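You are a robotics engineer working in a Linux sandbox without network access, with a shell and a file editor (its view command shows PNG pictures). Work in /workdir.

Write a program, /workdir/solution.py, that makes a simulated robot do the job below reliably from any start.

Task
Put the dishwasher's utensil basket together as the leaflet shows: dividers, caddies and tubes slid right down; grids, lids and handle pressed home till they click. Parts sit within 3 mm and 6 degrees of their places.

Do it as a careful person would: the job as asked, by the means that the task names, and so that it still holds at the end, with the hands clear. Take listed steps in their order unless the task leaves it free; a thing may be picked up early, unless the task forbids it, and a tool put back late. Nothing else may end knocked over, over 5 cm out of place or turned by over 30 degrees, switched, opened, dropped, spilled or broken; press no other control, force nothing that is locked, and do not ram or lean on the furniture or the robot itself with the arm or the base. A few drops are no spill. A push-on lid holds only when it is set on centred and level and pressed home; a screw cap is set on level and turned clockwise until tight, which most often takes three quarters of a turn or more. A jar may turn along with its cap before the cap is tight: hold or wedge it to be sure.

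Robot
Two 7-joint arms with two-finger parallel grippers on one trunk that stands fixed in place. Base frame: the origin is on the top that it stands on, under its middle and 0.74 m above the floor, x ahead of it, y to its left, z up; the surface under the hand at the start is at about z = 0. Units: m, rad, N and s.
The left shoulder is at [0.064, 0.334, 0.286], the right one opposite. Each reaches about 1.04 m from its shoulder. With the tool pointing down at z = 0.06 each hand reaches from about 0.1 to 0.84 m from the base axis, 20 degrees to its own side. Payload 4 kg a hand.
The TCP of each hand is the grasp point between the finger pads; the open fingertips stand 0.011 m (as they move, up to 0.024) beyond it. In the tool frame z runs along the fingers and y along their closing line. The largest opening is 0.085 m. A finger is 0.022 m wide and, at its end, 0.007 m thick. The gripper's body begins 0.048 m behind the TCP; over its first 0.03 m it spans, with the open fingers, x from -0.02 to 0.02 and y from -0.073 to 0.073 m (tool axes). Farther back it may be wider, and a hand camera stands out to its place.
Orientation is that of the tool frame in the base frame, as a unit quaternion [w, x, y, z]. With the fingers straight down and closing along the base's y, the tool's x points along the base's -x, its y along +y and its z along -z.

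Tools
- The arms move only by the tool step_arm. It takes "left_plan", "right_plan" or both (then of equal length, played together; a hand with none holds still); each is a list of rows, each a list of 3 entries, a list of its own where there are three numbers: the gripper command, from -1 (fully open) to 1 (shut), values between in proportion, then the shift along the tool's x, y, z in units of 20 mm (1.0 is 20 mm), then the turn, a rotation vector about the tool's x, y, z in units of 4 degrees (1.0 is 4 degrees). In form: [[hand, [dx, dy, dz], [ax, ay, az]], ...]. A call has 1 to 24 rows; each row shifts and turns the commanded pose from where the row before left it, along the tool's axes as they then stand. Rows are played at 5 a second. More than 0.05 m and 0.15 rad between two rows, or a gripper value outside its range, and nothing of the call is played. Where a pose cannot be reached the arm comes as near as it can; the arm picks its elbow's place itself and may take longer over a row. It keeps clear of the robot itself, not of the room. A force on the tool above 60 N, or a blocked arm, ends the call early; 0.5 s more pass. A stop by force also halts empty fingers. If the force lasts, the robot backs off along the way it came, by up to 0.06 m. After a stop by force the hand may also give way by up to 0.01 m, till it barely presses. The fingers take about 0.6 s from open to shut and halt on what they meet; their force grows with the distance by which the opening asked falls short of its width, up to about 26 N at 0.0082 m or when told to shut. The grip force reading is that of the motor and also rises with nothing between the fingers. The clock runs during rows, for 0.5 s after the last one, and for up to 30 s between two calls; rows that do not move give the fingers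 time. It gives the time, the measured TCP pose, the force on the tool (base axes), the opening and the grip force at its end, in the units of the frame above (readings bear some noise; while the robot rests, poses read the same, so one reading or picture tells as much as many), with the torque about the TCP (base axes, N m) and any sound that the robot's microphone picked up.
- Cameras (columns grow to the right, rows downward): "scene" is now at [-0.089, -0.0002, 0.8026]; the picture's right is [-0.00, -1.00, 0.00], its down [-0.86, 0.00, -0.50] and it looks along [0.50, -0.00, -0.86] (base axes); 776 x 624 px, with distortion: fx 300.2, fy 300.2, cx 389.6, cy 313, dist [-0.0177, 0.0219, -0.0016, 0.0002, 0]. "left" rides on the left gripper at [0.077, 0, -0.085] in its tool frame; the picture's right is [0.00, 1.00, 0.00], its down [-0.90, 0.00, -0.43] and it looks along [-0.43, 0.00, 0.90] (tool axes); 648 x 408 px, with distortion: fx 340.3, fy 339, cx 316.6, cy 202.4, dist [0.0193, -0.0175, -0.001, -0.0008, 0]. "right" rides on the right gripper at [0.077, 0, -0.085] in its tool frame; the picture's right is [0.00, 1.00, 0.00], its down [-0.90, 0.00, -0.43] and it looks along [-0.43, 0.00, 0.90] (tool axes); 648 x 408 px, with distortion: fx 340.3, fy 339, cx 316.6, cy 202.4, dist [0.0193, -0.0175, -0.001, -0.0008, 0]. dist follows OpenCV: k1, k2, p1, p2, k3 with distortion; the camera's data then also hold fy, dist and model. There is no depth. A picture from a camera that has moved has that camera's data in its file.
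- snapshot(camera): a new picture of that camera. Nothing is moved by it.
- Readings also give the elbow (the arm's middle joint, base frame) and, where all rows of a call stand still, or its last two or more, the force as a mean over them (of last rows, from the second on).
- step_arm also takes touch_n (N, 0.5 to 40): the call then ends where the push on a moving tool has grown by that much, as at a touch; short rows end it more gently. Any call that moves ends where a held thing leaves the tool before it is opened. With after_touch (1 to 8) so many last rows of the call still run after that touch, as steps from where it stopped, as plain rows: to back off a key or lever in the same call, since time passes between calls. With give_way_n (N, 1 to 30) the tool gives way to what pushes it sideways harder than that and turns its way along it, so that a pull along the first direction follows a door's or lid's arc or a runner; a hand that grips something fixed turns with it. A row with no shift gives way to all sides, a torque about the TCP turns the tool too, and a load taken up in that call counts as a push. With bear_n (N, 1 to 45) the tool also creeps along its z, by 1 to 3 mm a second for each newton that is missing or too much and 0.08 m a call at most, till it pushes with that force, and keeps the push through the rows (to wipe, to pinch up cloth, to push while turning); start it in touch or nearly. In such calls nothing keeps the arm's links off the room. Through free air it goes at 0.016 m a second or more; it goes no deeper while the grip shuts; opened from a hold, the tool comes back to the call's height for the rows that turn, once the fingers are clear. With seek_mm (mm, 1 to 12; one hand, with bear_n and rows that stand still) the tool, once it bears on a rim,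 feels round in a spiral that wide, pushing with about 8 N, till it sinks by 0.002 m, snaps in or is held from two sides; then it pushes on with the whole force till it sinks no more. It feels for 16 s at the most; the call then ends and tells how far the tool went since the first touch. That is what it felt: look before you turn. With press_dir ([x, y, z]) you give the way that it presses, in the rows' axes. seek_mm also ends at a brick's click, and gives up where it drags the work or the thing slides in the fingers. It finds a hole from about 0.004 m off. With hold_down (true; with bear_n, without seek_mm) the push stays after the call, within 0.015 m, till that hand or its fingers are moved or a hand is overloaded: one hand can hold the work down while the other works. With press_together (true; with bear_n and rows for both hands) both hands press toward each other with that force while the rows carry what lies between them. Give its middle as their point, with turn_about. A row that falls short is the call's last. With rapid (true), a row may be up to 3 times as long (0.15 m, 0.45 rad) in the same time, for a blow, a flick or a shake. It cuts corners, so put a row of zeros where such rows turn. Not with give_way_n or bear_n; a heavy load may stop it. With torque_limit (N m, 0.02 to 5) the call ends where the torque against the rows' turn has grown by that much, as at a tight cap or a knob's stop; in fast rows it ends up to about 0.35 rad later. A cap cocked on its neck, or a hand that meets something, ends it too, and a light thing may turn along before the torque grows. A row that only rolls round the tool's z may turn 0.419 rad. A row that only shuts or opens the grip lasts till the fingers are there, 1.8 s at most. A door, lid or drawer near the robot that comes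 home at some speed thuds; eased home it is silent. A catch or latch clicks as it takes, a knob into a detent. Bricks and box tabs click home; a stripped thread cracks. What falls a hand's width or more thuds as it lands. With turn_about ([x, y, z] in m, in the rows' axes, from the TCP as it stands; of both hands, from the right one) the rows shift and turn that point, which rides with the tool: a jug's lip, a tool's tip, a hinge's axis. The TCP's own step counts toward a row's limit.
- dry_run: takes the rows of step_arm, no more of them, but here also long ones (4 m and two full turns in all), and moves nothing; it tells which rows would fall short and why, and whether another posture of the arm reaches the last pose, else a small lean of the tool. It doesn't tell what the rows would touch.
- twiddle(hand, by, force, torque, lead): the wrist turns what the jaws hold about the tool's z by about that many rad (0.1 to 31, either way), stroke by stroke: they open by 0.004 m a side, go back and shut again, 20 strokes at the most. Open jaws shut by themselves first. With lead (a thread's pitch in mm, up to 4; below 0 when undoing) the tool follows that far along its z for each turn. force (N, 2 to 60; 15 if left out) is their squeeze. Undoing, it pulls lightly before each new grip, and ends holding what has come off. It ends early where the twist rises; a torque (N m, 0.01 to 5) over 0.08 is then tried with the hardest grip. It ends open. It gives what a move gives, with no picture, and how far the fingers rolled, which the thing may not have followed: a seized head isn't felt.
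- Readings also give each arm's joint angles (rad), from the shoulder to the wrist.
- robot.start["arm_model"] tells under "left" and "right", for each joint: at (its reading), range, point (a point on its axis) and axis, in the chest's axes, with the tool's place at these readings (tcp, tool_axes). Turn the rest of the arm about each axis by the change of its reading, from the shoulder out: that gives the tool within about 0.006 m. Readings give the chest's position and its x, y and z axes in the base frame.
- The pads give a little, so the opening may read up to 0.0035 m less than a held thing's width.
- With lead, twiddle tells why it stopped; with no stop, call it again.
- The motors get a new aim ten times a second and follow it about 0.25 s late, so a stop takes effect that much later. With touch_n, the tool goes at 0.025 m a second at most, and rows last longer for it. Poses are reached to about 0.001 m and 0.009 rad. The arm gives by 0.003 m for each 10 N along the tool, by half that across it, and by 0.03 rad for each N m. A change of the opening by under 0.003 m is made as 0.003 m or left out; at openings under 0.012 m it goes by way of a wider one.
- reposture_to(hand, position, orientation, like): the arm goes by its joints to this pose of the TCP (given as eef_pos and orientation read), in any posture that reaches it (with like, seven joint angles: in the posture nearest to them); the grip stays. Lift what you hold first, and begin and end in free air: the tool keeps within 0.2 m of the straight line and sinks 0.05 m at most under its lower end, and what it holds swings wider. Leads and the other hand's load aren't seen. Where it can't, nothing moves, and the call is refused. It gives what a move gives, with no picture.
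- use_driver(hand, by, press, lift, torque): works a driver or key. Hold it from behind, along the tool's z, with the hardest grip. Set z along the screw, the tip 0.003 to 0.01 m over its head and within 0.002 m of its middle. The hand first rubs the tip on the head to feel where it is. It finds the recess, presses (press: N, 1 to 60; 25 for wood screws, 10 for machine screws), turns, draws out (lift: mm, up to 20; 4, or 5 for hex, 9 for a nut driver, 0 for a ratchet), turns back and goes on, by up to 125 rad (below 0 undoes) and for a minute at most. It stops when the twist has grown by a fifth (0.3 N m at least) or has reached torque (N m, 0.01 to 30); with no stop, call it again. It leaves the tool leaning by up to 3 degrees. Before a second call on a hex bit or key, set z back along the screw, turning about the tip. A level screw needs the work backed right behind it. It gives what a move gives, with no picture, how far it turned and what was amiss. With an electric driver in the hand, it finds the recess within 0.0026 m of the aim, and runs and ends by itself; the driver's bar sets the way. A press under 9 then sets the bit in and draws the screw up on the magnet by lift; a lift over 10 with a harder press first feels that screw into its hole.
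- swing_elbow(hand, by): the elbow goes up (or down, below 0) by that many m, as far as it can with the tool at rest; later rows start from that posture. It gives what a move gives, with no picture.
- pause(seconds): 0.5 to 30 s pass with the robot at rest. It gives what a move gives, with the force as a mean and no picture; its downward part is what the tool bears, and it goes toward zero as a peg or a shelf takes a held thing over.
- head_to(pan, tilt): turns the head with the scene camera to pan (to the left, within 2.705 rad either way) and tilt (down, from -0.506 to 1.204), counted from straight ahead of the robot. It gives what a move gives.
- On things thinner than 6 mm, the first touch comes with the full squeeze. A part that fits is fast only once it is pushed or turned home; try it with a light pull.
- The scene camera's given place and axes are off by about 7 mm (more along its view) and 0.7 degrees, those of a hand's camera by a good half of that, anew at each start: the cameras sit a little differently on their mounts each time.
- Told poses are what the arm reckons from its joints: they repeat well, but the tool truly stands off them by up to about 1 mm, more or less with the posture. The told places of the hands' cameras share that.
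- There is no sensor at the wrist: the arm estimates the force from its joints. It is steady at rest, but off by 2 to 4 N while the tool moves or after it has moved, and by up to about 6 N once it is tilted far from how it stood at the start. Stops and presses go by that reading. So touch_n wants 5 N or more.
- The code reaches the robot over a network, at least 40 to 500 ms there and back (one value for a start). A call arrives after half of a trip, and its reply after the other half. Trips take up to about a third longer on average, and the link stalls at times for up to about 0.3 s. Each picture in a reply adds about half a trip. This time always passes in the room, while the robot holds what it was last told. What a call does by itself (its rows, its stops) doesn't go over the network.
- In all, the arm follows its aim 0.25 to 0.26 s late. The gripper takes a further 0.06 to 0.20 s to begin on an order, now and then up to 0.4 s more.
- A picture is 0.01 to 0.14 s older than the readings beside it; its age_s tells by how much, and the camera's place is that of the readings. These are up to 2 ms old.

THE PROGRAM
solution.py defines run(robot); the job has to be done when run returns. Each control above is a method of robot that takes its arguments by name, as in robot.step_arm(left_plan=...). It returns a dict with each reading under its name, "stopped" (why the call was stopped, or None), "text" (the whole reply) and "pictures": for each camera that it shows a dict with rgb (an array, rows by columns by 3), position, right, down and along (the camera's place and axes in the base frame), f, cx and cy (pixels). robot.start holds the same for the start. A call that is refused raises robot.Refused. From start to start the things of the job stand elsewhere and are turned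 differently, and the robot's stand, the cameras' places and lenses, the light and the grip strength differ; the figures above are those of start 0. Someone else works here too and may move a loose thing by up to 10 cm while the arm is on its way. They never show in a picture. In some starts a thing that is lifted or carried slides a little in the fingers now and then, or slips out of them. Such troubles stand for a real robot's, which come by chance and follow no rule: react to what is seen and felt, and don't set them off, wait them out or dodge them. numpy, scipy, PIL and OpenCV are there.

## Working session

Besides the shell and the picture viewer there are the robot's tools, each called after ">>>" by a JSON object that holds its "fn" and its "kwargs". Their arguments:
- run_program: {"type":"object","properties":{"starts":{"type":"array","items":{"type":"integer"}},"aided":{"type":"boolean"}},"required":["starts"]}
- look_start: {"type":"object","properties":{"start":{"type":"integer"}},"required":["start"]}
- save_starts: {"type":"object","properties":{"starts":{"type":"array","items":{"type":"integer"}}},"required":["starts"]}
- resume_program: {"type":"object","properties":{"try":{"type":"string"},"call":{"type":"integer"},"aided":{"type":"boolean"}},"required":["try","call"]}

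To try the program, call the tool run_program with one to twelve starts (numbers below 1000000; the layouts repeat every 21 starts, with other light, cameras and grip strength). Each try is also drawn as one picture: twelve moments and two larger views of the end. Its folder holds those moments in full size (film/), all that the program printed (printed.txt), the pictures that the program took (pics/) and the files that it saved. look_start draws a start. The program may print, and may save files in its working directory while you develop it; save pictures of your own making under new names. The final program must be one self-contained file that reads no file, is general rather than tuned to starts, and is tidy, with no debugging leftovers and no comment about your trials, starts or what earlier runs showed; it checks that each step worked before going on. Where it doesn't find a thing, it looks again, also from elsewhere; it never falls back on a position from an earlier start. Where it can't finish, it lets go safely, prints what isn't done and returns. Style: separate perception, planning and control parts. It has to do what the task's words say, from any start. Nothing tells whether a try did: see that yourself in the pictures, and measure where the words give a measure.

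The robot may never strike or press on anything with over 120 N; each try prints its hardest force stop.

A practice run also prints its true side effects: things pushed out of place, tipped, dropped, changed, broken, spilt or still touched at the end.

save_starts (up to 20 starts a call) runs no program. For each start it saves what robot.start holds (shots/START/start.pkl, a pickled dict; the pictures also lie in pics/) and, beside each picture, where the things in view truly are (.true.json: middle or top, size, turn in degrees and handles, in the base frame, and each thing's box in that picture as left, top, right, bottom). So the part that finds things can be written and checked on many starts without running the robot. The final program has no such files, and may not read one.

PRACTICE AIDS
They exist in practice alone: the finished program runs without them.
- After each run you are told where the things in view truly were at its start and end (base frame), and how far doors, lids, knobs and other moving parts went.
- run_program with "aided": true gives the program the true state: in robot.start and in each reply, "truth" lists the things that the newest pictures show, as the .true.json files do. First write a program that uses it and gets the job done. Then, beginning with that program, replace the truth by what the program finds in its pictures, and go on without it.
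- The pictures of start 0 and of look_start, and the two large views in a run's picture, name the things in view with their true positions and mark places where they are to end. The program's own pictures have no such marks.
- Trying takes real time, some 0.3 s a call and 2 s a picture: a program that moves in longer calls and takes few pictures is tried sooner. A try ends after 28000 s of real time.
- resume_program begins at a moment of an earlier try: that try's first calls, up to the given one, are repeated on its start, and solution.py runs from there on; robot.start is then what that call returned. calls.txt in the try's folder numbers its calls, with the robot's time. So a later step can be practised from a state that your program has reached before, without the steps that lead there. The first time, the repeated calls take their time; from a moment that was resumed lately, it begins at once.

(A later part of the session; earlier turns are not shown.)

```bash
cd /workdir/dev; sed -n 1,330p src/d_finding.py
```

```text
from c_vision import *  #DEV


# ======================================================================
# Perception: finding things
# ======================================================================

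RESTING = (4 * MM, 4 * MM, 2 * MM, 0.03, 0.03, 0.08)
STANDING = (3 * MM, 3 * MM, 0.3 * MM, 0.0005, 0.0005, 0.02)
HANGING = (1 * MM, 1 * MM, 0.3 * MM, 0.003, 0.003, 0.02)
REGISTERED = (0.3 * MM,) * 3 + (0.001,) * 3
CALIBRATED = (0.6 * MM,) * 3 + (0.002,) * 3
UNCALIBRATED = (5 * MM,) * 3 + (0.006,) * 3
FAINT, LIKELY, SURE = 0.36, 0.45, 0.66      # qualities of a fit
CLEARLY = 0.06                              # a difference between two of them
STILL = (1.5 * MM, 1.5 * MM, 0.7 * MM, 0.01, 0.01, 0.03)
LYING = (2 * MM,) * 3 + (0.03,) * 3
BOX_FRAME = np.array([point for point in product(np.linspace(0, 1, 7), repeat=3) if np.isin(point, (0, 1)).sum() > 1])


def is_upright(body):
    return body.pose[2, 2] > np.cos(4 * DEG) and body.pose[2, 3] < 8 * MM


def spun(body, vector):
    """The body's pose, turned about its middle."""
    return frame(body.middle) @ turn(*vector) @ frame(-body.middle) @ body.pose


def corners_of(box):
    return np.array([[box[i, 0], box[j, 1], box[k, 2]] for i in (0, 1) for j in (0, 1) for k in (0, 1)])


def resting(shape, tilt=np.eye(4)):
    """The shape tilted and set on the table, its middle over the origin."""
    lowest = min(apply(tilt, corners_of(box))[:, 2].min() for box in shape.hull)
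    return shift(*-apply(tilt, shape.middle)[:2], -lowest) @ tilt


def silhouette(view, solids):
    """A mask of the pixels that these (pose, boxes) cover."""
    mask = np.zeros(view.size[::-1], np.uint8)
    for pose, boxes in solids:
        for box in boxes:
            points = apply(pose, box[0] + BOX_FRAME * (box[1] - box[0]))
            points = points[(points - view.pose[:3, 3]) @ view.pose[:3, 2] > 0.01]
            if len(points):
                cv2.fillConvexPoly(mask, cv2.convexHull((8 * view.project(points)).astype(np.int32)), 1, shift=3)
    return mask.astype(np.float32)


def unexplained(view, known):
    """A mask of the pixels that neither the robot nor a known thing covers."""
    solids = [(body.pose, body.shape.bounds[None]) for body in known if body.shape is not TRAY]
    return 1 - silhouette(view, [*solids, *view.blinds])


def overlap(views, body, others):
    """How well the body's silhouette matches the patch of its colour, 0 to 1."""
    both, either = 0.0, 1.0
    around = body.shape.bounds + np.array([[-12 * MM], [12 * MM]])
    for view in views:
        weight = silhouette(view, [(body.pose, [around])]) * unexplained(view, [o for o in others if o is not body])
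        mask, likeness = silhouette(view, [(body.pose, body.shape.hull)]), view.likeness(body.shape.colours)
        both += (weight * mask * likeness).sum()
        either += (weight * np.maximum(mask, likeness)).sum()
    return both / either


def proposals(views, shape, rest, known, area, count):
    """Places in the area (low and high corner) where the pictures have a patch like the shape."""
    step = np.clip(shape.radius / 8, 5 * MM, 15 * MM)
    xs, ys = (np.arange(low, high, step) for low, high in np.transpose(area))
    cells = np.stack(np.meshgrid(xs, ys, 0.0, indexing="ij"), -1)[:, :, 0]
    inside = apply(rest, shape.face_points)
    around = apply(rest, shape.outline + 3 * step * shape.normals[shape.main].sum(1))
    around = around[box_distance(apply(inverse(rest), around * (1, 1, 0) + UP * np.clip(
        around[:, 2:], inside[:, 2].min(), inside[:, 2].max())), shape.bounds[None]) > 2 * step]
    levels = np.unique(np.quantile(inside[:, 2], [0.15, 0.4, 0.65, 0.9]).round(2))
    volume = np.zeros((len(levels), *cells.shape[:2], 2), np.float32)
    for view in views:
        mask = unexplained(view, known)
        likeness = view.likeness(shape.colours) * (view.texture if shape.perforated else 1)
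        layers = cv2.GaussianBlur(np.dstack([likeness * mask, mask]), (0, 0), 2)
        for layer, level in zip(volume, levels):
            layer += sample(layers, view.project(cells + UP * level)) * view.covers(cells + UP * level)[..., None]
    volume = volume[..., 0] / (volume[..., 1] + 0.3)
    points = np.concatenate([inside, around])
    weights = np.r_[np.full(len(inside), 1 / len(inside)), np.full(len(around), -0.7 / len(around))]
    level_of = np.abs(points[:, 2:] - levels).argmin(1)
    half = int(np.hypot(*points.T[:2]).max() / step) + 2
    heat = np.zeros(cells.shape[:2], np.float32)
    for yaw in range(0, 360, 15):
        kernels = np.zeros((len(levels), 2 * half + 1, 2 * half + 1), np.float32)
        offsets = np.round(apply(turn(z=yaw * DEG), points)[:, :2] / step).astype(int) + half
        np.add.at(kernels, (level_of, *offsets.T), weights)
        heat = np.maximum(heat, sum(cv2.filter2D(layer, -1, kernel, borderType=cv2.BORDER_CONSTANT)
                                    for layer, kernel in zip(volume, kernels)))
    for _ in range(count):
        best = np.unravel_index(heat.argmax(), heat.shape)
        if heat[best] < 0.12:
            return
        HEAT[0] = heat[best]  #LOG
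        yield cells[best]
        heat[np.linalg.norm(cells - cells[best], axis=2) < 0.6 * shape.radius] = 0


def best_views(views, body, others, count):
    points = body.shape.face_points[thinned(np.arange(len(body.shape.face_points)), 300)]
    merits = [in_sight(view, body, points, others).mean() / view.pixel_size(body.middle) for view in views]
    return [views[k] for k in np.argsort(merits)[::-1][:count] if merits[k] > 0.25 * max(merits)]


def share_in_sight(views, body, others):
    """How much of what the best of the views could show of the body it does show."""
    points = body.shape.face_points[thinned(np.arange(len(body.shape.face_points)), 300)]
    eyes = [apply(inverse(body.pose), view.pose[:3, 3]) for view in views]
    facing = [(~hidden_by(body.shape.bars, eye, points, 0.4 * MM)).sum() for eye in eyes]
    return max(in_sight(view, body, points, others).sum() / (1 + most) for view, most in zip(views, facing))


def quality(views, body, others=()):
    """How well the pictures bear out the body's edges and colour, 0 to 1."""
    share, count = agreement(views, body, others)
    fills = [sample(view.likeness(body.shape.colours), view.project(places)[None])[0]
             for view in views for places in [face_places(view, body, others)] if len(places)]
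    if not fills:
        return 0.0
    return share * count / (count + 15) * min(1.0, np.concatenate(fills).mean() / (0.35 if body.shape is TUBE else 0.6))


def fit_alone(views, body, others, spread, view_spread, reaches=(3, 2, 1.5), about=None):
    """Fits one body and tells its quality; the cameras give way for this fit only."""
    poses = [view.pose for view in views]
    play = Play(frame(body.middle) if about is None else about, spread)
    fit(views, {body: play}, others, [view_spread] * len(views), reaches=reaches)
    merit = quality(views, body, others)
    for view, pose in zip(views, poses):
        view.pose = pose
    return merit


def locate(views, shape, poses, span, others, spread=RESTING, view_spread=CALIBRATED, keep=4, most_views=4):
    """The body that fits best within `span` of one of the poses, and its quality."""
    probe = Body(shape, poses[0])
    views = best_views(views, probe, others, most_views)
    if not views:
        return probe, 0.0
    step = max(span / 5, 2 * MM)
    shifts = lattice_of(step, span, span, 0)
    scores = search(views, probe, poses, shifts, step, others)
    tried, results = [], []
    for row in np.argsort(-scores.max(1)):
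        if len(tried) == keep or any(gap_between(poses[row], pose)[1] < 25 * DEG for pose in tried):
            continue
        tried.append(poses[row])
        body = Body(shape, frame(shifts[scores[row].argmax()]) @ poses[row])
        for fine in (step / 2, step / 4)[:1 + (step > 4 * MM)]:
            turned = [spun(body, (0, 0, k * min(fine / shape.radius, 5 * DEG))) for k in range(-2, 3)]
            near = lattice_of(fine, 3 * fine, 3 * fine, 0)
            fine_scores = search(views, body, turned, near, fine, others)
            best_turn, best_shift = np.unravel_index(fine_scores.argmax(), fine_scores.shape)
            body.pose = frame(near[best_shift]) @ turned[best_turn]
        results.append((body, fit_alone(views, body, others, spread, view_spread, (4, 3, 2, 1.5))))
    return max(results, key=lambda result: result[1] + overlap(views, result[0], others))


def check_turn(views, body, others, **options):
    """Tries the body at all turns about its own axis, since several of them look much alike."""
    poses = [body.pose @ turn(z=yaw * DEG) for yaw in range(0, 360, 10 if body.shape is TUBE else 90)]
    return locate(views, body.shape, poses, 6 * MM, others, most_views=5, **options)


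def stands_free(body, others):
    """Whether the body keeps out of the other things and out from under the leaflet."""
    def clashes(other):
        local = apply(inverse(other.pose), body.middle)
        if other.shape is body.shape is TRAY:
            return np.linalg.norm(local) < TRAY.radius
        if other.shape is LEAFLET:
            return local[0] > 0 and abs(local[1]) < 0.21
        inside = box_distance(local[None], other.shape.hull)[0] < 0
        amid = np.linalg.norm(local - other.shape.middle) < 12 * MM
        return (inside or amid) and TRAY not in (body.shape, other.shape)

    return not any(map(clashes, others))


def area_around(point, reach):
    return np.array([point[:2] - reach, point[:2] + reach])


def find(views, shape, known, area, count, tilt=np.eye(4), yaws=range(0, 360, 10), **options):
    """Up to `count` bodies of the shape that rest in the area and are not known yet."""
    rest, found, doubtful = shift(z=2 * MM * (shape is not BASKET)) @ resting(shape, tilt), [], []
    for place in proposals(views, shape, rest, known, area, 4 + 2 * count):
        poses = [frame(place) @ turn(z=yaw * DEG) @ rest for yaw in yaws]
        body, merit = locate(views, shape, poses, max(0.4 * shape.radius, 16 * MM), [*known, *found], **options)
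        if merit > 0.7 * LIKELY and shape in (CADDY, TUBE):
            body, merit = check_turn(views, body, [*known, *found], **options)
        LOG.append((shape.name, np.r_[place[:2], HEAT[0]], merit, body))  #LOG
        if merit > SURE and stands_free(body, [*known, *found]):
            found.append(body)
        elif merit > LIKELY:
            doubtful.append((merit, body))
        if len(found) == count:
            break
    for _, body in sorted(doubtful, key=lambda item: -item[0]):
        if len(found) < count and stands_free(body, [*known, *found]):
            found.append(body)
    return found


def follow(views, body, others, spread):
    """Where a body is now that has stayed about where it was, and the quality of that."""
    others, best = [other for other in others if other is not body], Body(body.shape, body.pose)
    merit = fit_alone(views, best, others, spread, CALIBRATED, (3, 3, 2, 1.5))
    for span, widest_turn in ((14 * MM, 12), (40 * MM, 30)):
        if merit < SURE:
            poses = [spun(body, (0, 0, yaw * DEG)) for yaw in np.linspace(-widest_turn, widest_turn, 9)]
            farther, farther_merit = locate(views, body.shape, poses, span, others, spread)
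            if farther_merit > merit + CLEARLY and stands_free(farther, others):
                best, merit = farther, farther_merit
    return best, merit


def calibrate(views, basket):
    """How a hand's camera really sits on its mount, from views of the basket; None if they disagree."""
    shifts = lattice_of(2 * MM, 18 * MM, 18 * MM, 14 * MM)
    seen = np.concatenate([shifts[search([view], basket, [basket.pose], shifts, 2 * MM)[0].argmax()]
                           for view in views])
    rows = np.vstack([np.hstack([np.eye(3)[:, :2], -view.pose[:3, :3]]) for view in views])
    weights = np.ones(len(seen))
    for _ in range(6):
        errors = np.linalg.lstsq(rows * weights[:, None], seen * weights, rcond=None)[0]
        weights = 1 / np.hypot(rows @ errors - seen, 1.5 * MM)
    trial = Body(BASKET, shift(*errors[:2]) @ basket.pose)
    for view in views:
        view.pose = view.told @ frame(errors[2:])
    rest = fit(views, {trial: Play(trial.pose, STANDING)}, view_spread=[REGISTERED] * len(views),
               mount_spread=(3 * MM,) * 3 + (0.01,) * 3, reaches=(3, 3, 2, 1.5, 1.5))
    if np.mean([agreement([view], trial)[0] for view in views]) < 0.62:
        return None
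    basket.pose = trial.pose
    return frame(errors[2:]) @ rest


def register(views, basket, others):
    """Moves the basket as the first view shows it, and the other cameras till they agree; tells how well they do."""
    shifts = lattice_of(1 * MM, 4 * MM, 4 * MM, 0)
    seen = [shifts[sum(search([view], basket, [basket.pose], shifts, 1 * MM, others, main_only)[0]
                       for main_only in (True, False)).argmax()] for view in views]
    basket.pose = frame(seen[0]) @ basket.pose
    for view, offset in zip(views, seen):
        view.pose = frame(seen[0] - offset) @ view.pose
    fit(views, {basket: Play(basket.pose, STANDING)}, others, work_spreads(views))
    return agreement(views, basket, others)[0]


def work_spreads(views):
    """How far the working hand's camera and the ones that look on may be off."""
    return [(0.4 * MM,) * 3 + (0.002,) * 3] + [(1 * MM,) * 3 + (0.004,) * 3] * (len(views) - 1)


def turn_basket_right(views, basket):
    """Puts the side with the tubes' channels where the views of the long walls show it."""
    def match(pose):
        offsets = []
        for view in views:
            edges = Edges(view, Body(BASKET, pose), most=4000)
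            x, y, z = BASKET.points[edges.index].T
            near_side = y * apply(inverse(pose), view.pose[:3, 3])[1] > 0
            at_channels = (np.abs(np.abs(x) - 52 * MM) < 15 * MM) & (np.abs(y) > 41 * MM) & (z < 62 * MM)
            offsets += list(edges.match(2.0)[near_side & at_channels])
        MATCH.append((np.nan_to_num(np.exp(-np.square(offsets) / 0.8)).mean(), len(offsets)))  #LOG
        return np.nan_to_num(np.exp(-np.square(offsets) / 0.8)).sum() / (len(offsets) + 1)

    views = [view for view in views if abs(unit(view.pose[:3, 3] - basket.middle) @ basket.pose[:3, 1]) > 0.38]
    basket.pose = max(basket.pose, basket.pose @ turn(z=np.pi), key=match)


def see_in_hand(views, part, held, others):
    """Finds how the part lies between the pads, where it may have slid or turned; tells the quality."""
    tool, rest = views[0].tool, [other for other in others if other is not part]

    def fitted(pose, doubt=CLEARLY):
        trial = Body(part.shape, pose)
        merit = fit_alone(views, trial, rest, in_hand_spread(part), CALIBRATED, (3, 3, 2), tool)
        return merit + agreement(views, trial, rest, True)[0] - doubt, merit, trial.pose

    def searched(pose, angles, step, span):
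        trial = Body(part.shape, pose)
        poses = [spun(trial, tool[:3, 1] * angle * DEG) for angle in angles]
        shifts = lattice_of(step, span, 0, span) @ tool[:3, :3].T
        scores = sum(search(views, trial, poses, shifts, step, rest, main_only) for main_only in (True, False))
        best_pose, best_shift = np.unravel_index(scores.argmax(), scores.shape)
        return frame(shifts[best_shift]) @ poses[best_pose]

    def fitted_near(pose):
        return fitted(searched(pose, range(-16, 17, 2), 1.5 * MM, 13.5 * MM))

    results = [fitted(tool @ held, doubt=0), fitted_near(tool @ held)]
    if max(merit for _, merit, _ in results) < LIKELY + 0.1:
        results += [fitted_near(searched(tool @ held, range(first, first + 45, 5), 4 * MM, 48 * MM))
                    for first in range(-90, 90, 45)]
    _, merit, part.pose = max(results, key=lambda result: result[0])
    return merit


def see_in_seat(views, part, home, others):
    """Finds how the part stands in its seat, where it may not be right down; tells the quality."""
    results, rest = [], [other for other in others if other is not part]
    for height in np.arange(0, 10, 3) * MM:
        trial = Body(part.shape, shift(z=height) @ home)
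        merit = fit_alone(views, trial, rest, (1 * MM, 1 * MM, 1.5 * MM) + (0.02,) * 3, REGISTERED)
        results.append((merit + agreement(views, trial, rest, True)[0], merit, trial.pose))
    _, merit, part.pose = max(results, key=lambda result: result[0])
    return merit


def between_pads(body, held, before):
    """A pose in the tool frame with only what flat pads allow: a slide along them and a turn about their line."""
    if body.shape is TUBE:
        return held
    motion = held @ inverse(before)
    return frame(motion[:3, 3] * (1, 0, 1)) @ turn(y=rotation_vector(motion)[1]) @ before


def in_hand_spread(part):
    return 3 * MM, 0.6 * MM, 3 * MM, 0.005, 0.05, 0.05 if part.shape is TUBE else 0.007
```

```bash
cd /workdir/dev; sed -n 330,600p src/d_finding.py
```

```text
    return 3 * MM, 0.6 * MM, 3 * MM, 0.005, 0.05, 0.05 if part.shape is TUBE else 0.007


# ======================================================================
# Perception: parts that have fallen and lie anyhow
# ======================================================================

ADRIFT = (6 * MM,) * 3 + (0.15,) * 3


def skin_of(shape, count=120):
    """Points spread evenly over the shape's convex hull, from its middle, and their normals."""
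    hull = ConvexHull(shape.outline - shape.middle)
    first, second, third = hull.points[hull.simplices].transpose(1, 0, 2)
    areas = np.cumsum(np.linalg.norm(np.cross(second - first, third - first), axis=1))
    ticks = np.arange(count) + 0.5
    facet = np.searchsorted(areas, ticks * areas[-1] / count)
    out, across = np.sqrt(ticks * 0.7549 % 1)[:, None], (ticks * 0.5698 % 1)[:, None]
    points = first[facet] + out * (second - first)[facet] + out * across * (third - second)[facet]
    return points.astype(np.float32), hull.equations[facet, :3].astype(np.float32)


def evidence(view, shape, known):
    """For each pixel, from -1 to 1, how much it speaks for a part of that shape that isn't known yet."""
    def beyond(bodies):
        return cv2.erode(unexplained(view, bodies), np.ones((7, 7)))

    likeness = view.likeness(shape.colours) * (view.texture if shape.perforated else 1)
    patch = cv2.morphologyEx(likeness, cv2.MORPH_CLOSE, cv2.getStructuringElement(cv2.MORPH_ELLIPSE, (15, 15)))
    basket = next(body for body in known if body.shape.name == BASKET.name)
    seated = [Body(piece, basket.pose @ pose) for piece, pose in basket.shape.pieces]
    telling = beyond([body for body in known if body.shape is LEAFLET or body.shape.colours[0] in shape.colours])
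    if shape is DIVIDER:
        telling *= beyond([basket])
    elif "dark" in shape.colours:
        telling *= np.maximum(beyond([basket]), 1 - beyond([body for body in seated if body.shape is not DIVIDER]))
        patch *= np.clip(2 - 6 * cv2.GaussianBlur(view.likeness(("yellow", "blue", "teal")), (0, 0), 6), 0, 1)
    against = np.clip(1 - 3 * patch, 0, 1) * (0.25 + 0.75 * unexplained(view, known))
    return np.clip(3 * patch - 1, 0, 1) * telling - against


class Swarm:
    """Many guesses at a part's pose, which are bettered by how their silhouettes cover its patches."""

    def __init__(self, views, shape, known, area):
        size = int(40000 * np.prod(area[1] - area[0]))
        self.views, self.shape, self.random = views, shape, np.random.default_rng(0)
        self.points, self.normals = skin_of(shape)
        self.maps = [evidence(view, shape, known) for view in views]
        self.middles = self.random.uniform([*area[0], 0], [*area[1], 0.14], (size, 3))
        self.axes = Rotation.random(size, 0).as_matrix()

    def scores(self, middles, axes, blur):
        turned = axes.astype(np.float32).transpose(0, 2, 1)
        points, normals = self.points @ turned, self.normals @ turned
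        middles[:, 2] = np.maximum(middles[:, 2], -points[..., 2].min(1))
        points, total = points + middles[:, None].astype(np.float32), 0.0
        for view, image in zip(self.views, self.maps):
            sight = view.pose[:3, 3].astype(np.float32) - points
            areas = np.maximum((sight * normals).sum(2), 0) / (sight * sight).sum(2) ** 1.5
            image = np.pad(cv2.GaussianBlur(image, (0, 0), blur)[1:-1, 1:-1], 1)
            total = total + (areas * sample(image, view.project(points))).mean(1)
        return total * 4 * 0.33 ** 2 / len(self.views)

    def settle(self, size=100, brood=12, rounds=22):
        """The poses at which the best guesses end up, the best first, and its score."""
        batches = [slice(first, first + 5000) for first in range(0, len(self.middles), 5000)]
        scores = np.concatenate([self.scores(self.middles[batch], self.axes[batch], 6) for batch in batches])
        chosen = np.argsort(-scores)[:size]
        middles, axes, rows = self.middles[chosen], self.axes[chosen], np.arange(size)
        for step in np.geomspace(1, 0.07, rounds):
            noise = step * self.random.normal(size=(size, brood, 6)) * (np.arange(brood) > 0)[:, None]
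            tried_middles = (middles[:, None] + 12 * MM * noise[..., :3]).reshape(-1, 3)
            turns = Rotation.from_rotvec(0.4 * noise[..., 3:].reshape(-1, 3)).as_matrix()
            tried_axes = turns @ np.repeat(axes, brood, axis=0)
            scores = self.scores(tried_middles, tried_axes, 2 + 4 * step).reshape(size, brood)
            best = rows * brood + scores.argmax(1)
            middles, axes = tried_middles[best], tried_axes[best]
        order = np.argsort(-scores.max(1))
        return [frame(middles[k], axes[k]) @ frame(-self.shape.middle) for k in order], scores.max()

    def support(self, body, others):
        """The mean evidence at the places where the views should show the body."""
        places = [face_places(view, body, others) for view in self.views]
        values = [sample(image, view.project(seen)[None])[0]
                  for view, image, seen in zip(self.views, self.maps, places) if len(seen)]
        return np.concatenate(values).mean() if values else 0.0

    def rule_out(self, body):
        for view, image in zip(self.views, self.maps):
            covered = cv2.dilate(silhouette(view, [(body.pose, body.shape.bounds[None])]), np.ones((9, 9)))
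            image[(covered > 0) & (image > 0)] = 0


def look_alikes(shape):
    """Turns after which the shape has much the same silhouette."""
    if shape is TUBE:
        upside_down = shift(z=shape.bounds[1, 2]) @ turn(x=np.pi)
        return [way @ turn(z=yaw * DEG) for way in (np.eye(4), upside_down) for yaw in range(0, 360, 45)]
    sides = shape.bounds[1] - shape.bounds[0]
    turns = [axes for axes in Rotation.create_group("O").as_matrix().round()
             if np.abs(np.log(np.abs(axes) @ sides / sides)).max() < 0.25 and (shape is CADDY or axes[:, 0].sum() > 0)]
    return [frame(shape.middle, axes) @ frame(-shape.middle) for axes in turns]


def distinct(shape, poses):
    """The poses in which the shape fills another space than in any before them."""
    seen = []
    for pose in poses:
        corners = apply(pose, corners_of(shape.bounds))
        if all(np.linalg.norm(corners[:, None] - other, axis=2).min(1).mean() > 0.25 * shape.radius for other in seen):
            seen.append(corners)
            yield pose


def find_seated(views, shape, home, others):
    """The body that has fallen into its seat by itself, in a list; an empty one if none has."""
    body = Body(shape, home)
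    seeing = best_views(views, body, others, 4)
    merit = fit_alone(seeing, body, others, LYING, CALIBRATED) if seeing else 0.0
    note("  seated?", shape.name, round(merit, 2), off_truth(body))  #LOG
    return [body] if merit > (FAINT if shape is DIVIDER else LIKELY + 0.13) and stands_free(body, others) else []


def fit_tumbled(views, shape, pose, others, steps):
    """Fits a body whose pose is known only roughly, first by its outline; gives it with its merit."""
    body = Body(shape, pose)
    for step in steps:
        poses = [spun(body, vector * step / shape.radius) for vector in (np.zeros(3), *np.eye(3), *-np.eye(3))]
        shifts = lattice_of(step, 2 * step, 2 * step, 2 * step)
        scores = search(views, body, poses, shifts, step, others)
        best_pose, best_shift = np.unravel_index(scores.argmax(), scores.shape)
        body.pose = frame(shifts[best_shift]) @ poses[best_pose]
    fit(views, {body: Play(frame(body.middle), ADRIFT)}, others, reaches=(6, 4, 3), main_only=True)
    return body, fit_alone(views, body, others, LYING, CALIBRATED)


def penetration(body, others):
    """How deep the body would reach into other things or the table."""
    lowest = apply(body.pose, body.shape.outline)[:, 2].min()
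    gaps = [separation(body.pose, body.shape.hull, other.pose, other.shape.hull) for other in others]
    return -min(0.0, lowest, *gaps)


def find_tumbled(views, shape, known, area, count):
    """Up to `count` bodies of the shape that lie in the area and are not known yet."""
    swarm, found = Swarm(views, shape, known, area), []
    for _ in range(count + 3):
        poses, score = swarm.settle()
        others, results = [*known, *found], []
        seeing = best_views(views, Body(shape, poses[0]), others, 4)
        if score < 0.08 or not seeing:
            break
        for pose in islice(distinct(shape, poses), 3):
            results += [fit_tumbled(seeing, shape, pose @ way, others, (3 * MM, 1.5 * MM))
                        for way in look_alikes(shape)]
            body, merit = max(results, key=lambda result: result[1] + overlap(seeing, result[0], others))
            if merit < SURE:
                results += [fit_tumbled(seeing, shape, pose @ way, others, np.array([7, 7, 5, 5, 3, 3, 2, 1.5]) * MM)
                            for way in look_alikes(shape)[:4]]
                body, merit = max(results, key=lambda result: result[1] + overlap(seeing, result[0], others))
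            if merit > SURE:
                break
        LOG.append((swarm.support(body, others), poses, results))  #LOG
        note("  tumbled", shape.name, round(score, 2), round(swarm.support(body, others), 2), round(merit, 2), np.round(body.middle, 3), round(np.degrees(np.arccos(body.pose[2, 2]))), off_truth(body))  #LOG
        is_real = merit > LIKELY and swarm.support(body, others) > 0.25 and penetration(body, others) < 4 * MM
        found += [body] if is_real else []
        if len(found) == count:
            break
        swarm.rule_out(body if is_real else Body(shape, poses[0]))
    return found


# ======================================================================
# Perception: a divider by its holes, where its colour doesn't set it off
# ======================================================================

HOLE_PLACES = np.array(list(product([0.0], *(np.mean(spans, axis=1) for spans in DIVIDER_HOLES.values()))))
HOLE_PITCH = np.ptp(HOLE_PLACES[[0, len(DIVIDER_HOLES["z"]) + 1]], axis=0)


def hole_grids(view):
    """Sets of dark patches in rows and columns: their numbers along both, and their rays."""
    _, _, stats, centres = cv2.connectedComponentsWithStats((view.hollows > 0.45).astype(np.uint8), connectivity=4)
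    small = (stats[:, cv2.CC_STAT_AREA] > 4) & (stats[:, cv2.CC_STAT_AREA] < 250)
    centres, sizes = centres[small], np.log(stats[small, cv2.CC_STAT_AREA])
    tree, taken, cells = cKDTree(centres), np.zeros(len(centres), bool), lattice_of(1, 8, 8)
    terms = np.column_stack([np.ones(len(cells)), cells, cells ** 2, cells.prod(1)])
    for seed, centre in enumerate(centres if len(centres) > 8 else ()):
        first, *steps = centres[tree.query(centre, 9)[1][1:]] - centre
        second = next((step for step in steps if abs(unit(step) @ unit(first)) < 0.8), None)
        if taken[seed] or second is None or np.linalg.norm(second) > 30:
            continue
        expected, matched = centre + cells @ (first, second), ~cells.any(1)
        for _ in range(10):
            misses, nearest = tree.query(expected)
            adjoining = np.abs(cells[:, None] - cells[matched]).sum(2).min(1) < 2
            alike = np.abs(sizes[nearest] - sizes[seed]) < 0.9
            matched = adjoining & alike & (misses < 0.15 * np.linalg.norm(first) + 0.6)
            if matched.sum() < 4:
                break
            normal = terms[matched].T @ terms[matched] + np.diag([1e-6] * 3 + [10] * 3)
            expected = terms @ np.linalg.solve(normal, terms[matched].T @ centres[nearest[matched]])
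        if matched.sum() > 8 and taken[nearest[matched]].mean() < 0.7:
            taken[nearest[matched]] = True
            yield cells[matched], view.rays(centres[nearest[matched]])


def through_known_holes(view, rays, known):
    """The share of the rays that pass through a hole in the first known plate they meet."""
    def distances(body, boxes):
        camera = inverse(body.pose) @ view.pose
        enter, leave = ray_spans(camera[:3, 3], unit(rays) @ camera[:3, :3].T, boxes)
        return np.where(enter < leave, enter, 9.0).min(1)

    plates, bars = np.min([(distances(body, body.shape.hull), distances(body, body.shape.bars))
                           for body in known if body.shape.perforated], axis=0)
    return (bars > plates + 3 * MM).mean()


def hole_planes(views, view, cells, rays):
    """Where the holes would lie if they were a divider's: how well the other views agree, a frame, the holes in it."""
    for shear, order in product((0, 1, -1), (1, -1)):
        numbers = (cells + np.outer(cells[:, 1], (shear, 0)))[:, ::order]
        spots = np.column_stack([np.zeros(len(cells)), numbers - np.median(numbers, axis=0).round()]) * HOLE_PITCH
        _, turns, places, _ = cv2.solvePnPGeneric(spots, rays[:, :2].copy(), np.eye(3), None, flags=cv2.SOLVEPNP_IPPE)
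        for vector, place in zip(turns, places):
            plane = view.pose @ frame(place.ravel(), rotation(vector))
            shifts = np.outer(np.linspace(-0.06, 0.06, 25), plane[:3, 3] - view.pose[:3, 3])
            scores = np.zeros(len(shifts))
            for other in [other for other in views if other is not view]:
                on_holes, on_bars = (sample(other.hollows, other.project(apply(plane, points) + shifts[:, None]))
                                     for points in (spots, spots + HOLE_PITCH / 2))
                scores += np.maximum(0, (on_holes - on_bars).sum(1)) / (len(spots) + 20)
            yield scores.max(), frame(shifts[scores.argmax()]) @ plane, spots


def fit_on_holes(views, plane, spots, others):
    """The divider that fits best with its holes at these spots of the plane, and its quality."""
    places = [way @ frame(-hole) for way in (np.eye(4), turn(x=np.pi)) for hole in HOLE_PLACES]
    places = [place for place in places if (cKDTree(apply(place, HOLE_PLACES)).query(spots)[0] < 1 * MM).mean() > 0.8
              and penetration(Body(DIVIDER, plane @ place), others) < 10 * MM]
    body = Body(DIVIDER, plane @ places[0] if places else plane)
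    views = places and best_views(views, body, others, 4)
    if not views:
        return body, 0.0
    scores = search(views, body, [plane @ place for place in places], lattice_of(*[2 * MM] * 4), 2 * MM, others)
    place = places[scores.max(1).argmax()]
    body.pose = plane @ place
    fit_alone(views, body, others, (3 * MM,) * 3 + (0.08,) * 3, CALIBRATED)
    body = max((Body(DIVIDER, body.pose @ inverse(place) @ other_place) for other_place in places),
               key=lambda trial: quality(views, trial, others) + agreement(views, trial, others, True)[0]
               - penetration(trial, others) / (30 * MM))
    return body, fit_alone(views, body, others, LYING, CALIBRATED)


def find_by_holes(views, known, area, count):
    """Up to `count` dividers in the area that are not known yet."""
    guesses = [guess for view in views for cells, rays in hole_grids(view)
               if through_known_holes(view, rays, known) < 0.8 for guess in hole_planes(views, view, cells, rays)]
    low, high, found = (*area[0], -8 * MM), (*area[1], 0.17), []
    guesses = [guess for guess in guesses if np.all((low < guess[1][:3, 3]) & (guess[1][:3, 3] < high))]
    for _, plane, spots in sorted(guesses, key=lambda guess: -guess[0])[:10]:
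        others = [*known, *found]
        if len(found) < count and stands_free(Body(DIVIDER, plane @ frame(-DIVIDER.middle)), others):
            body, merit = fit_on_holes(views, plane, spots, others)
            if merit > LIKELY: note("  by holes", round(merit, 2), np.round(body.middle, 3), round(penetration(body, others) / MM), off_truth(body))  #LOG
            if merit > SURE and penetration(body, others) < 4 * MM and stands_free(body, others):
                found.append(body)
    return found
LOG=[];HEAT=[0];MATCH=[];note=off_truth=lambda *a: None  #LOG
```

```bash
cd /workdir/dev; cat src/f_world.py src/g_routes.py
```

```text
from e_kinematics import *  #DEV


# ======================================================================
# Planning: what the leaflet asks for
# ======================================================================

HALF_TURN = turn(z=np.pi)


@dataclass(frozen=True)
class Handling:
    """How one kind of part is held and put in; lengths in its own frame."""
    width: float            # between the pads
    depth: float            # height of the fingertips
    mouth: float            # height above its seat at which it enters
    key: tuple              # the point that has to meet the mouth
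    plate: bool = False     # goes into slots; held by its faces
    railed: bool = False    # goes into a channel; only one way round
    clicks: bool = False

    @property
    def turns(self):
        return [np.eye(4)] if self.railed else [np.eye(4), HALF_TURN]


COVER = Handling(6 * MM, 12 * MM, 8 * MM, (0, 0, 0), clicks=True)
HANDLING = {
    DIVIDER: Handling(3 * MM, 64 * MM, 96 * MM, (0, 41.5 * MM, 0), plate=True),
    HANDLE: Handling(10 * MM, 126 * MM, 96 * MM, (0, 41.5 * MM, 0), plate=True, clicks=True),
    CADDY: Handling(56 * MM, 45 * MM, 56 * MM, (-30.7 * MM, 0, 6 * MM), railed=True),
    TUBE: Handling(24 * MM, 60 * MM, 56 * MM, (-17.7 * MM, 0, 6 * MM), railed=True),
    SPOON_GRID: COVER, FORK_GRID: COVER, LID: COVER,
}
INNER_PARTS = (DIVIDER, SPOON_GRID, FORK_GRID)      # these go in while the basket is still open and bare


@dataclass(eq=False)
class Seat:
    """A part's place in the basket or, if `on` is given, on the part in that seat."""
    shape: Shape
    pose: np.ndarray
    on: object = None
    part: Body = None
    clicked: bool = False


def leaflet_seats():
    """All seats, in the order of the leaflet's steps."""
    def pair(shape, x, y, z, mirrored=False, yaw=0.0):
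        return [Seat(shape, shift(side * x * MM, y * MM, z * MM) @ turn(z=yaw + np.pi * (mirrored and side < 0)))
                for side in (1, -1)]

    caddies = pair(CADDY, 134.7, 0, 0, mirrored=True)
    return [*pair(DIVIDER, 52, 0, 4), *pair(SPOON_GRID, 26, 0, 92), *pair(FORK_GRID, 78, 0, 92), *caddies,
            *(Seat(LID, shift(z=62 * MM), caddy) for caddy in caddies),
            *pair(TUBE, 52, -65.3, 0, yaw=-np.pi / 2), Seat(HANDLE, shift(z=4 * MM))]


class World:
    """What is known to stand on the table."""

    def __init__(self):
        self.seats = leaflet_seats()
        self.basket, self.things = None, []

    @property
    def assembly(self):
        return [self.basket, *(seat.part for seat in self.seats if seat.part in self.things)]

    def next_seats(self):
        """The empty seats of the first step that isn't done."""
        empty = [seat for seat in self.seats if not seat.part]
        return [seat for seat in empty if seat.shape is empty[0].shape]

    def loose(self, shape):
        return [body for body in self.things if body.shape is shape and body not in self.assembly]

    def missing(self, shape):
        wanted = {LEAFLET: 1, TRAY: 2}.get(shape) or sum(seat.shape is shape and not seat.part for seat in self.seats)
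        return max(0, wanted - len(self.loose(shape)))

    def is_astray(self, part):
        """Whether a loose part lies in the basket or on it."""
        over = BASKET.bounds + [0 * UP, 50 * MM * UP]
        return box_distance(apply(inverse(self.basket.pose), part.middle[None]), over[None])[0] < 0

    def host(self, seat):
        return seat.on.part if seat.on else self.basket

    def offset(self, seat, part):
        """How far the part's middle stands from its place in the seat, as a twist in the seat's frame."""
        middle = frame(part.shape.middle)
        relative = inverse(self.host(seat).pose @ seat.pose) @ part.pose
        return min((twist_between(middle, relative @ way @ middle) for way in HANDLING[part.shape].turns),
                   key=lambda twist: np.linalg.norm(twist[3:]))

    def is_home(self, seat, part):
        offset = self.offset(seat, part)
        return np.linalg.norm(offset[:2]) < 3 * MM and np.linalg.norm(offset[3:]) < 6 * DEG and offset[2] < 2.5 * MM

    def lodges_in(self, seat, part):
        """Whether the part seems to have entered the seat, however far."""
        offset = self.offset(seat, part)
        askew = np.arccos(np.clip(part.pose[2, 2], -1, 1)) if part.shape is TUBE else np.linalg.norm(offset[3:])
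        entered = offset[2] < max(HANDLING[part.shape].mouth - 15 * MM, 12 * MM)
        return np.linalg.norm(offset[:2]) < 5 * MM and askew < 8 * DEG and entered

    def fill(self, seat, part):
        """Notes the part as seated; one that has no play becomes a piece of its host."""
        seat.part, host = part, self.host(seat)
        if not HANDLING[seat.shape].railed:
            host.shape = host.shape.joined(seat.shape, seat.pose)
            self.things.remove(part)

    def vacate(self, seat):
        """Notes the part in one of the basket's seats as loose again, and gives it."""
        pieces, self.basket.shape = self.basket.shape.pieces, BASKET
        for shape, pose in pieces:
            if pose is not seat.pose:
                self.basket.shape = self.basket.shape.joined(shape, pose)
        part, seat.part = seat.part, None
        part.pose = self.basket.pose @ seat.pose
        self.things.append(part)
        return part

    def put(self, body, pose):
        """Gives a body a new pose; what hangs on the basket goes along with that."""
        motion = pose @ inverse(body.pose)
        for each in self.assembly if body is self.basket else [body]:
            each.pose = motion @ each.pose


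# ======================================================================
# Planning: grips
# ======================================================================

WIDEST = 85 * MM


@dataclass(eq=False)
class Grip:
    """A way to hold a thing, in the thing's frame."""
    pose: np.ndarray        # of the tool
    width: float            # between the pads
    retreat: np.ndarray     # the shift that takes the open fingers well clear of the thing
    cost: float
    seating: bool = False   # whether the part can be put into its seat like this
    changes: int = 0        # how often it has been tried to change this grip for another

    @property
    def opening(self):
        return min(self.width + 20 * MM, WIDEST)

    def backed(self, share=1.0):
        return frame(share * self.retreat) @ self.pose

    def slid_to(self, pose):
        """The grip after the thing has moved in the fingers."""
        distance, angle = gap_between(self.pose, pose)
        return replace(self, pose=pose, seating=self.seating and distance < 20 * MM and angle < 25 * DEG)


def seating_grips(shape):
    """Grips from above, upright first and then leaning about the closing line."""
    handling, grips = HANDLING[shape], []
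    retreat = UP * (shape.bounds[1, 2] - handling.depth + 30 * MM)
    for lean, way in product(np.radians([0, 12, -12, 22, -22, 31, -31, 39, -39]), handling.turns):
        depth = handling.depth + (11 * MM * abs(np.sin(lean)) if handling is COVER else 0)
        pose = way @ shift(z=depth) @ turn(z=-np.pi / 2 * handling.plate) @ turn(y=lean) @ DOWN
        grips.append(Grip(pose @ shift(z=-fingertip(handling.width)), handling.width, retreat,
                          abs(lean) / (12 * DEG), seating=True))
    if shape is DIVIDER:        # held less deep, it leaves the hand's body above the handle that stands next to it
        grips += [replace(grip, pose=shift(z=8 * MM) @ grip.pose, cost=grip.cost + 0.8) for grip in grips[:6]]
    return grips


def pinch_sites(shape):
    """Middle, closing line and width wherever two opposite faces fit between the pads."""
    for point, normal in zip(*box_faces(shape.hull, 20 * MM)):
        enter, leave = ray_spans(point, -normal[None], shape.hull)
        widths = leave[(enter < leave) & (leave > 2 * MM) & (leave < WIDEST - 1.5 * MM) & (normal.sum() > 0)]
        for width in np.unique(widths.astype(float).round(5)):
            if box_distance(point - normal[None] * (width + 0.2 * MM), shape.hull)[0] > 0:
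                yield point - normal * width / 2, normal, width


def pinches(body, leans=(0, 20, -20, 40, -40)):
    """Grips on the body as it lies, leaning by these degrees from the steepest; the best first."""
    shape, down, grips = body.shape, -body.pose[2, :3], []
    for middle, closing, width in pinch_sites(shape):
        steepest = down - closing * (down @ closing)
        if np.linalg.norm(steepest) < 0.35:
            continue
        lever = np.linalg.norm(np.cross(middle - shape.middle, closing))
        tight = width > WIDEST - 5 * MM
        for lean, side, beyond in product(np.radians([0] if tight else leans), (1, -1), (12 * MM, 1.5 * MM)):
            ahead = rotation(closing * lean) @ unit(steepest)
            axes = np.column_stack([np.cross(side * closing, ahead), side * closing, ahead])
            pose = frame(middle, axes) @ shift(z=beyond - fingertip(width))
            if separation(pose, hand_boxes(width + 2 * MM), np.eye(4), shape.hull) > 0:
                depth = beyond + ((middle - corners_of(shape.bounds)) @ ahead).max()
                cost = (lever / (25 * MM) + np.arccos(np.clip(ahead @ down, -1, 1)) / (20 * DEG)
                        + 1.5 * (beyond < 5 * MM) + 1.5 * tight)
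                grips.append(Grip(pose, width, -ahead * min(depth + 30 * MM, 70 * MM), cost))
    return sorted(grips, key=lambda grip: grip.cost)
from f_world import *  #DEV


# ======================================================================
# Planning: keeping clear
# ======================================================================

CARRY_HEIGHT = 0.135


class Solid:
    """Boxes at a pose, and the room to leave around them."""

    def __init__(self, pose, boxes, margin=0.0):
        self.pose, self.boxes, self.margin = pose, np.reshape(boxes, (-1, 2, 3)), margin
        middles = apply(pose, self.boxes.mean(1))
        halves = (self.boxes[:, 1] - self.boxes[:, 0]) / 2 @ np.abs(pose[:3, :3]).T
        self.low, self.high = (middles - halves).min(0), (middles + halves).max(0)

    def gap(self, other):
        return separation(self.pose, self.boxes, other.pose, other.boxes)

    def meets(self, other, extra=0.0):
        margin = self.margin + other.margin + extra
        return max((self.low - other.high).max(), (other.low - self.high).max()) < margin and self.gap(other) < margin


def clear(solids, obstacles, extra=0.0):
    return not any(solid.meets(obstacle, extra) for solid in solids for obstacle in obstacles)


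TABLE = Solid(np.eye(4), block(2000, 2000, (-50, 0)), 1 * MM)
MAST = Solid(np.eye(4), block((-130, 70), 45, (0, 850)), 8 * MM)
UNSURVEYED = [Solid(np.eye(4), block(2000, 2000, (0, 170))), Solid(np.eye(4), block((630, 2000), 2000, (0, 270)))]


def hand_solids(arm, tool, opening=None):
    """The hand and what it holds; with an opening given, the empty hand."""
    solids = [Solid(tool, hand_boxes(arm.opening if opening is None else opening))]
    if arm.load and opening is None:
        solids.append(Solid(tool @ arm.held, arm.load.shape.bounds))
    return solids


def arm_solids(arm, joints, opening=None, margin=0.0):
    solids = [Solid(*link) for link in arm.kinematics.links(joints)]
    solids += hand_solids(arm, arm.kinematics.forward(joints)[0], opening)
    for solid in solids:
        solid.margin = margin
    return solids


def base_solid(arm):
    return Solid(frame(arm.kinematics.shoulder * (1, 1, 0)), block(46, 46, (0, 335)), 10 * MM)


def park_pose(arm):
    side = np.sign(arm.kinematics.shoulder[1])
    return shift(0.27, 0.6 * side, 0.41 if arm.load else 0.31) @ turn(z=-side * 130 * DEG) @ DOWN


def look_pose(arm, target, azimuth, elevation, distance):
    """The tool's pose that has its camera look at the target from this direction, past the fingers."""
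    eye = target + distance * rotation((0, 0, azimuth)) @ rotation((0, -elevation, 0))[:, 0]
    return frame(eye) @ turn(z=azimuth + np.pi) @ turn(y=elevation - 70 * DEG) @ DOWN @ frame(-arm.camera[:3, 3])


def swing_legs(kinematics, start, end):
    """A swing cut into legs in which the tool keeps near the straight line."""
    places = np.array([kinematics.forward(joints)[0][:3, 3] for joints in np.linspace(start, end, 9)])
    straying = np.linalg.norm(places - np.linspace(places[0], places[-1], 9), axis=1).max()
    if straying < 0.18 and places[:, 2].min() > places[[0, -1], 2].min() - 0.04:
        return [end]
    return swing_legs(kinematics, start, (start + end) / 2) + swing_legs(kinematics, (start + end) / 2, end)


class Space:
    """Where the arms can be and go."""

    def __init__(self, world, arms):
        self.world, self.arms = world, arms
        self.unknown = UNSURVEYED
        self.random = np.random.default_rng(0)

    def other(self, arm):
        return next(other for other in self.arms if other is not arm)

    def thing_solids(self, without=()):
        held = [arm.load for arm in self.arms]
        solids = [Solid(body.pose, body.shape.hull, 2.5 * MM) for body in self.world.things
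                  if body not in without and body not in held]
        for leaflet in self.world.loose(LEAFLET):
            behind = frame(leaflet.pose[:3, 3]) @ turn(z=heading(leaflet.pose))
            solids += [Solid(leaflet.pose, block((0, 60), 210, (0, 297)), 6 * MM),
                       Solid(behind, block((190, 900), 2000, (0, 2000)))]
        return solids

    def obstacles(self, arm, without=(), parked=False):
        """All that the arm has to keep clear of; the other arm where it is, or parked."""
        other = self.other(arm)
        joints = other.kinematics.solve(park_pose(other)) if parked else other.joints
        return [TABLE, MAST, base_solid(other), *arm_solids(other, joints, margin=25 * MM),
                *self.unknown, *self.thing_solids(without)]

    @staticmethod
    def stands_clear(arm, joints, obstacles, opening=None, extra=0.0):
        solids = arm_solids(arm, joints, opening)
        return clear(solids, obstacles, extra) and clear(solids[2:], [base_solid(arm), solids[0]], extra)

    def reachable(self, arm, pose, obstacles):
        joints = arm.kinematics.solve(pose)
        return joints is not None and self.stands_clear(arm, joints, obstacles, extra=8 * MM)

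    def effort(self, arm, poses, obstacles, opening=None):
        """How awkward it is for the arm to go through these poses; infinite if it can't."""
        joints, worst = None, 0.0
        for pose in poses:
            joints = arm.kinematics.solve(pose, joints)
            if joints is None or not self.stands_clear(arm, joints, obstacles, opening):
                return np.inf
            tightness = 10 * max(0.0, 0.15 - arm.kinematics.room(joints)) + 4 * max(0.0, 0.9 - abs(joints[3]))
            worst = max(worst, tightness + 3 * abs(joints[2]))
        return worst

    @staticmethod
    def raised(arm, pose, near=None):
        """The pose moved up till the hand and its load are at carrying height, or as far as it reaches."""
        for rise in np.arange(CARRY_HEIGHT - min(solid.low[2] for solid in hand_solids(arm, pose)), 1 * MM, -10 * MM):
            if arm.kinematics.solve(shift(z=rise) @ pose, near) is not None:
                return shift(z=rise) @ pose
        return pose

    def goes_straight(self, arm, goal):
        obstacles = self.obstacles(arm)
        postures = [arm.kinematics.solve(blend(arm.aim, goal, share), arm.joints) for share in (0.25, 0.5, 0.75, 1)]
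        return all(joints is not None and self.stands_clear(arm, joints, obstacles) for joints in postures)

    def route(self, arm, goal):
        """Postures to swing through, the last of them at the goal; None if no way is found."""
        start, end = arm.joints, arm.kinematics.solve(goal)
        obstacles = [copy(obstacle) for obstacle in self.obstacles(arm)]
        for solid, obstacle in product(arm_solids(arm, start), obstacles):
            if solid.meets(obstacle):
                obstacle.margin = solid.gap(obstacle)

        def is_free(joints):
            way_gone = min(np.abs(joints - start).max(), np.abs(joints - end).max())
            return self.stands_clear(arm, joints, obstacles, extra=min(40 * MM * way_gone - 2 * MM, 10 * MM))

        def joins(first, second):
            count = 2 + int(np.abs(second - first).max() / 0.04)
            return all(map(is_free, self.random.permutation(np.linspace(first, second, count))))

        if end is None or not is_free(end):
            return None
        path = [start, end] if joins(start, end) else self.detour(arm, start, end, is_free, joins)
        return path and [leg for ends in zip(path, path[1:]) for leg in swing_legs(arm.kinematics, *ends)]

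    def detour(self, arm, start, end, is_free, joins, count=300):
        """Grows paths from both ends through postures near the direct swing, till they meet."""
        noise = self.random.normal(0, (0.5, 0.3, 0.15, 0.4, 0.3, 0.4, 0.5), (count, 7))
        shares = self.random.uniform(0, 1, (count, 1))
        trees = [[start]], [[end]]
        for via in start + shares * (end - start) + noise * np.linspace(0.2, 1.6, count)[:, None]:
            if arm.kinematics.room(via) < 0.04 or not is_free(via):
                continue
            nearest = [[root, *sorted(rest, key=lambda path: np.abs(path[-1] - via).max())[:2]]
                       for root, *rest in trees]
            paths = [next(([*path, via] for path in tried if joins(path[-1], via)), None) for tried in nearest]
            if all(paths):
                return paths[0] + paths[1][-2::-1]
            for tree, path in zip(trees, paths):
                tree += [path] if path else []
        return None

    def viewpoint(self, arm, target, azimuth, elevation, distance):
        """A pose from which the arm's camera sees the target from about this direction, or None."""
        obstacles = self.obstacles(arm)
        changes = sorted(product((0, 15, -15, 30, -30, 45, -45), (0, 10, -10, 20)), key=np.linalg.norm)
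        poses = (look_pose(arm, target, azimuth + aside * DEG, elevation + higher * DEG, distance)
                 for aside, higher in changes)
        return next((pose for pose in poses if self.reachable(arm, pose, obstacles)), None)

    def watch_poses(self, arm, points, lowest):
        """Poses from which this arm's camera sees the points while the other hand works down to `lowest`."""
        worker = self.other(arm)
        blockers = [*self.thing_solids(), Solid(worker.pose, hand_boxes(worker.opening))]
        closing, options = np.arctan2(*worker.pose[1::-1, 1]), []
        for turned, elevation, distance in product(np.radians(range(0, 360, 15)), (32, 42), (0.3, 0.37)):
            pose = look_pose(arm, points.mean(0), closing + turned, elevation * DEG, distance)
            eye = (pose @ arm.camera)[:3, 3]
            hidden = np.any([hidden_by(solid.boxes, apply(inverse(solid.pose), eye),
                                       apply(inverse(solid.pose), points), 1 * MM) for solid in blockers], axis=0)
            own_side = unit(eye - points.mean(0)) @ unit(arm.kinematics.shoulder - worker.kinematics.shoulder)
            cost = hidden.mean() + 0.4 * np.sin(turned) ** 2 - 0.15 * own_side + elevation / 200 + distance
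            if hidden.mean() < 0.7:
                options.append((cost, pose))
        obstacles = self.obstacles(arm)
        for share in (0.5, 1):
            joints = worker.kinematics.solve(blend(worker.pose, lowest, share), worker.joints)
            obstacles += [] if joints is None else arm_solids(worker, joints, margin=25 * MM)
        options.sort(key=lambda option: option[0])
        return (pose for _, pose in options if self.reachable(arm, pose, obstacles))

    def openness(self, spots, others):
        """How good these places on the table are to work at: with room around them, and before the robot."""
        solids = [*others, MAST, *map(base_solid, self.arms)]
        room = np.min([box_distance(apply(inverse(solid.pose), spots + UP * height), solid.boxes)
                       for solid in solids for height in (8 * MM, 40 * MM)], axis=0)
        return np.minimum(room, 0.1) - 0.25 * np.linalg.norm(spots - (0.28, 0.04, 0), axis=1)

    def open_spots(self, without):
        spots, others = lattice_of(0.03, 0.15, 0.3, 0) + (0.3, 0, 0), self.thing_solids(without)
        if self.world.basket not in without:
            others.append(Solid(self.world.basket.pose, block(165, (-80, 50), (0, 100))))
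        return spots[np.argsort(-self.openness(spots, others))[:4]]
```

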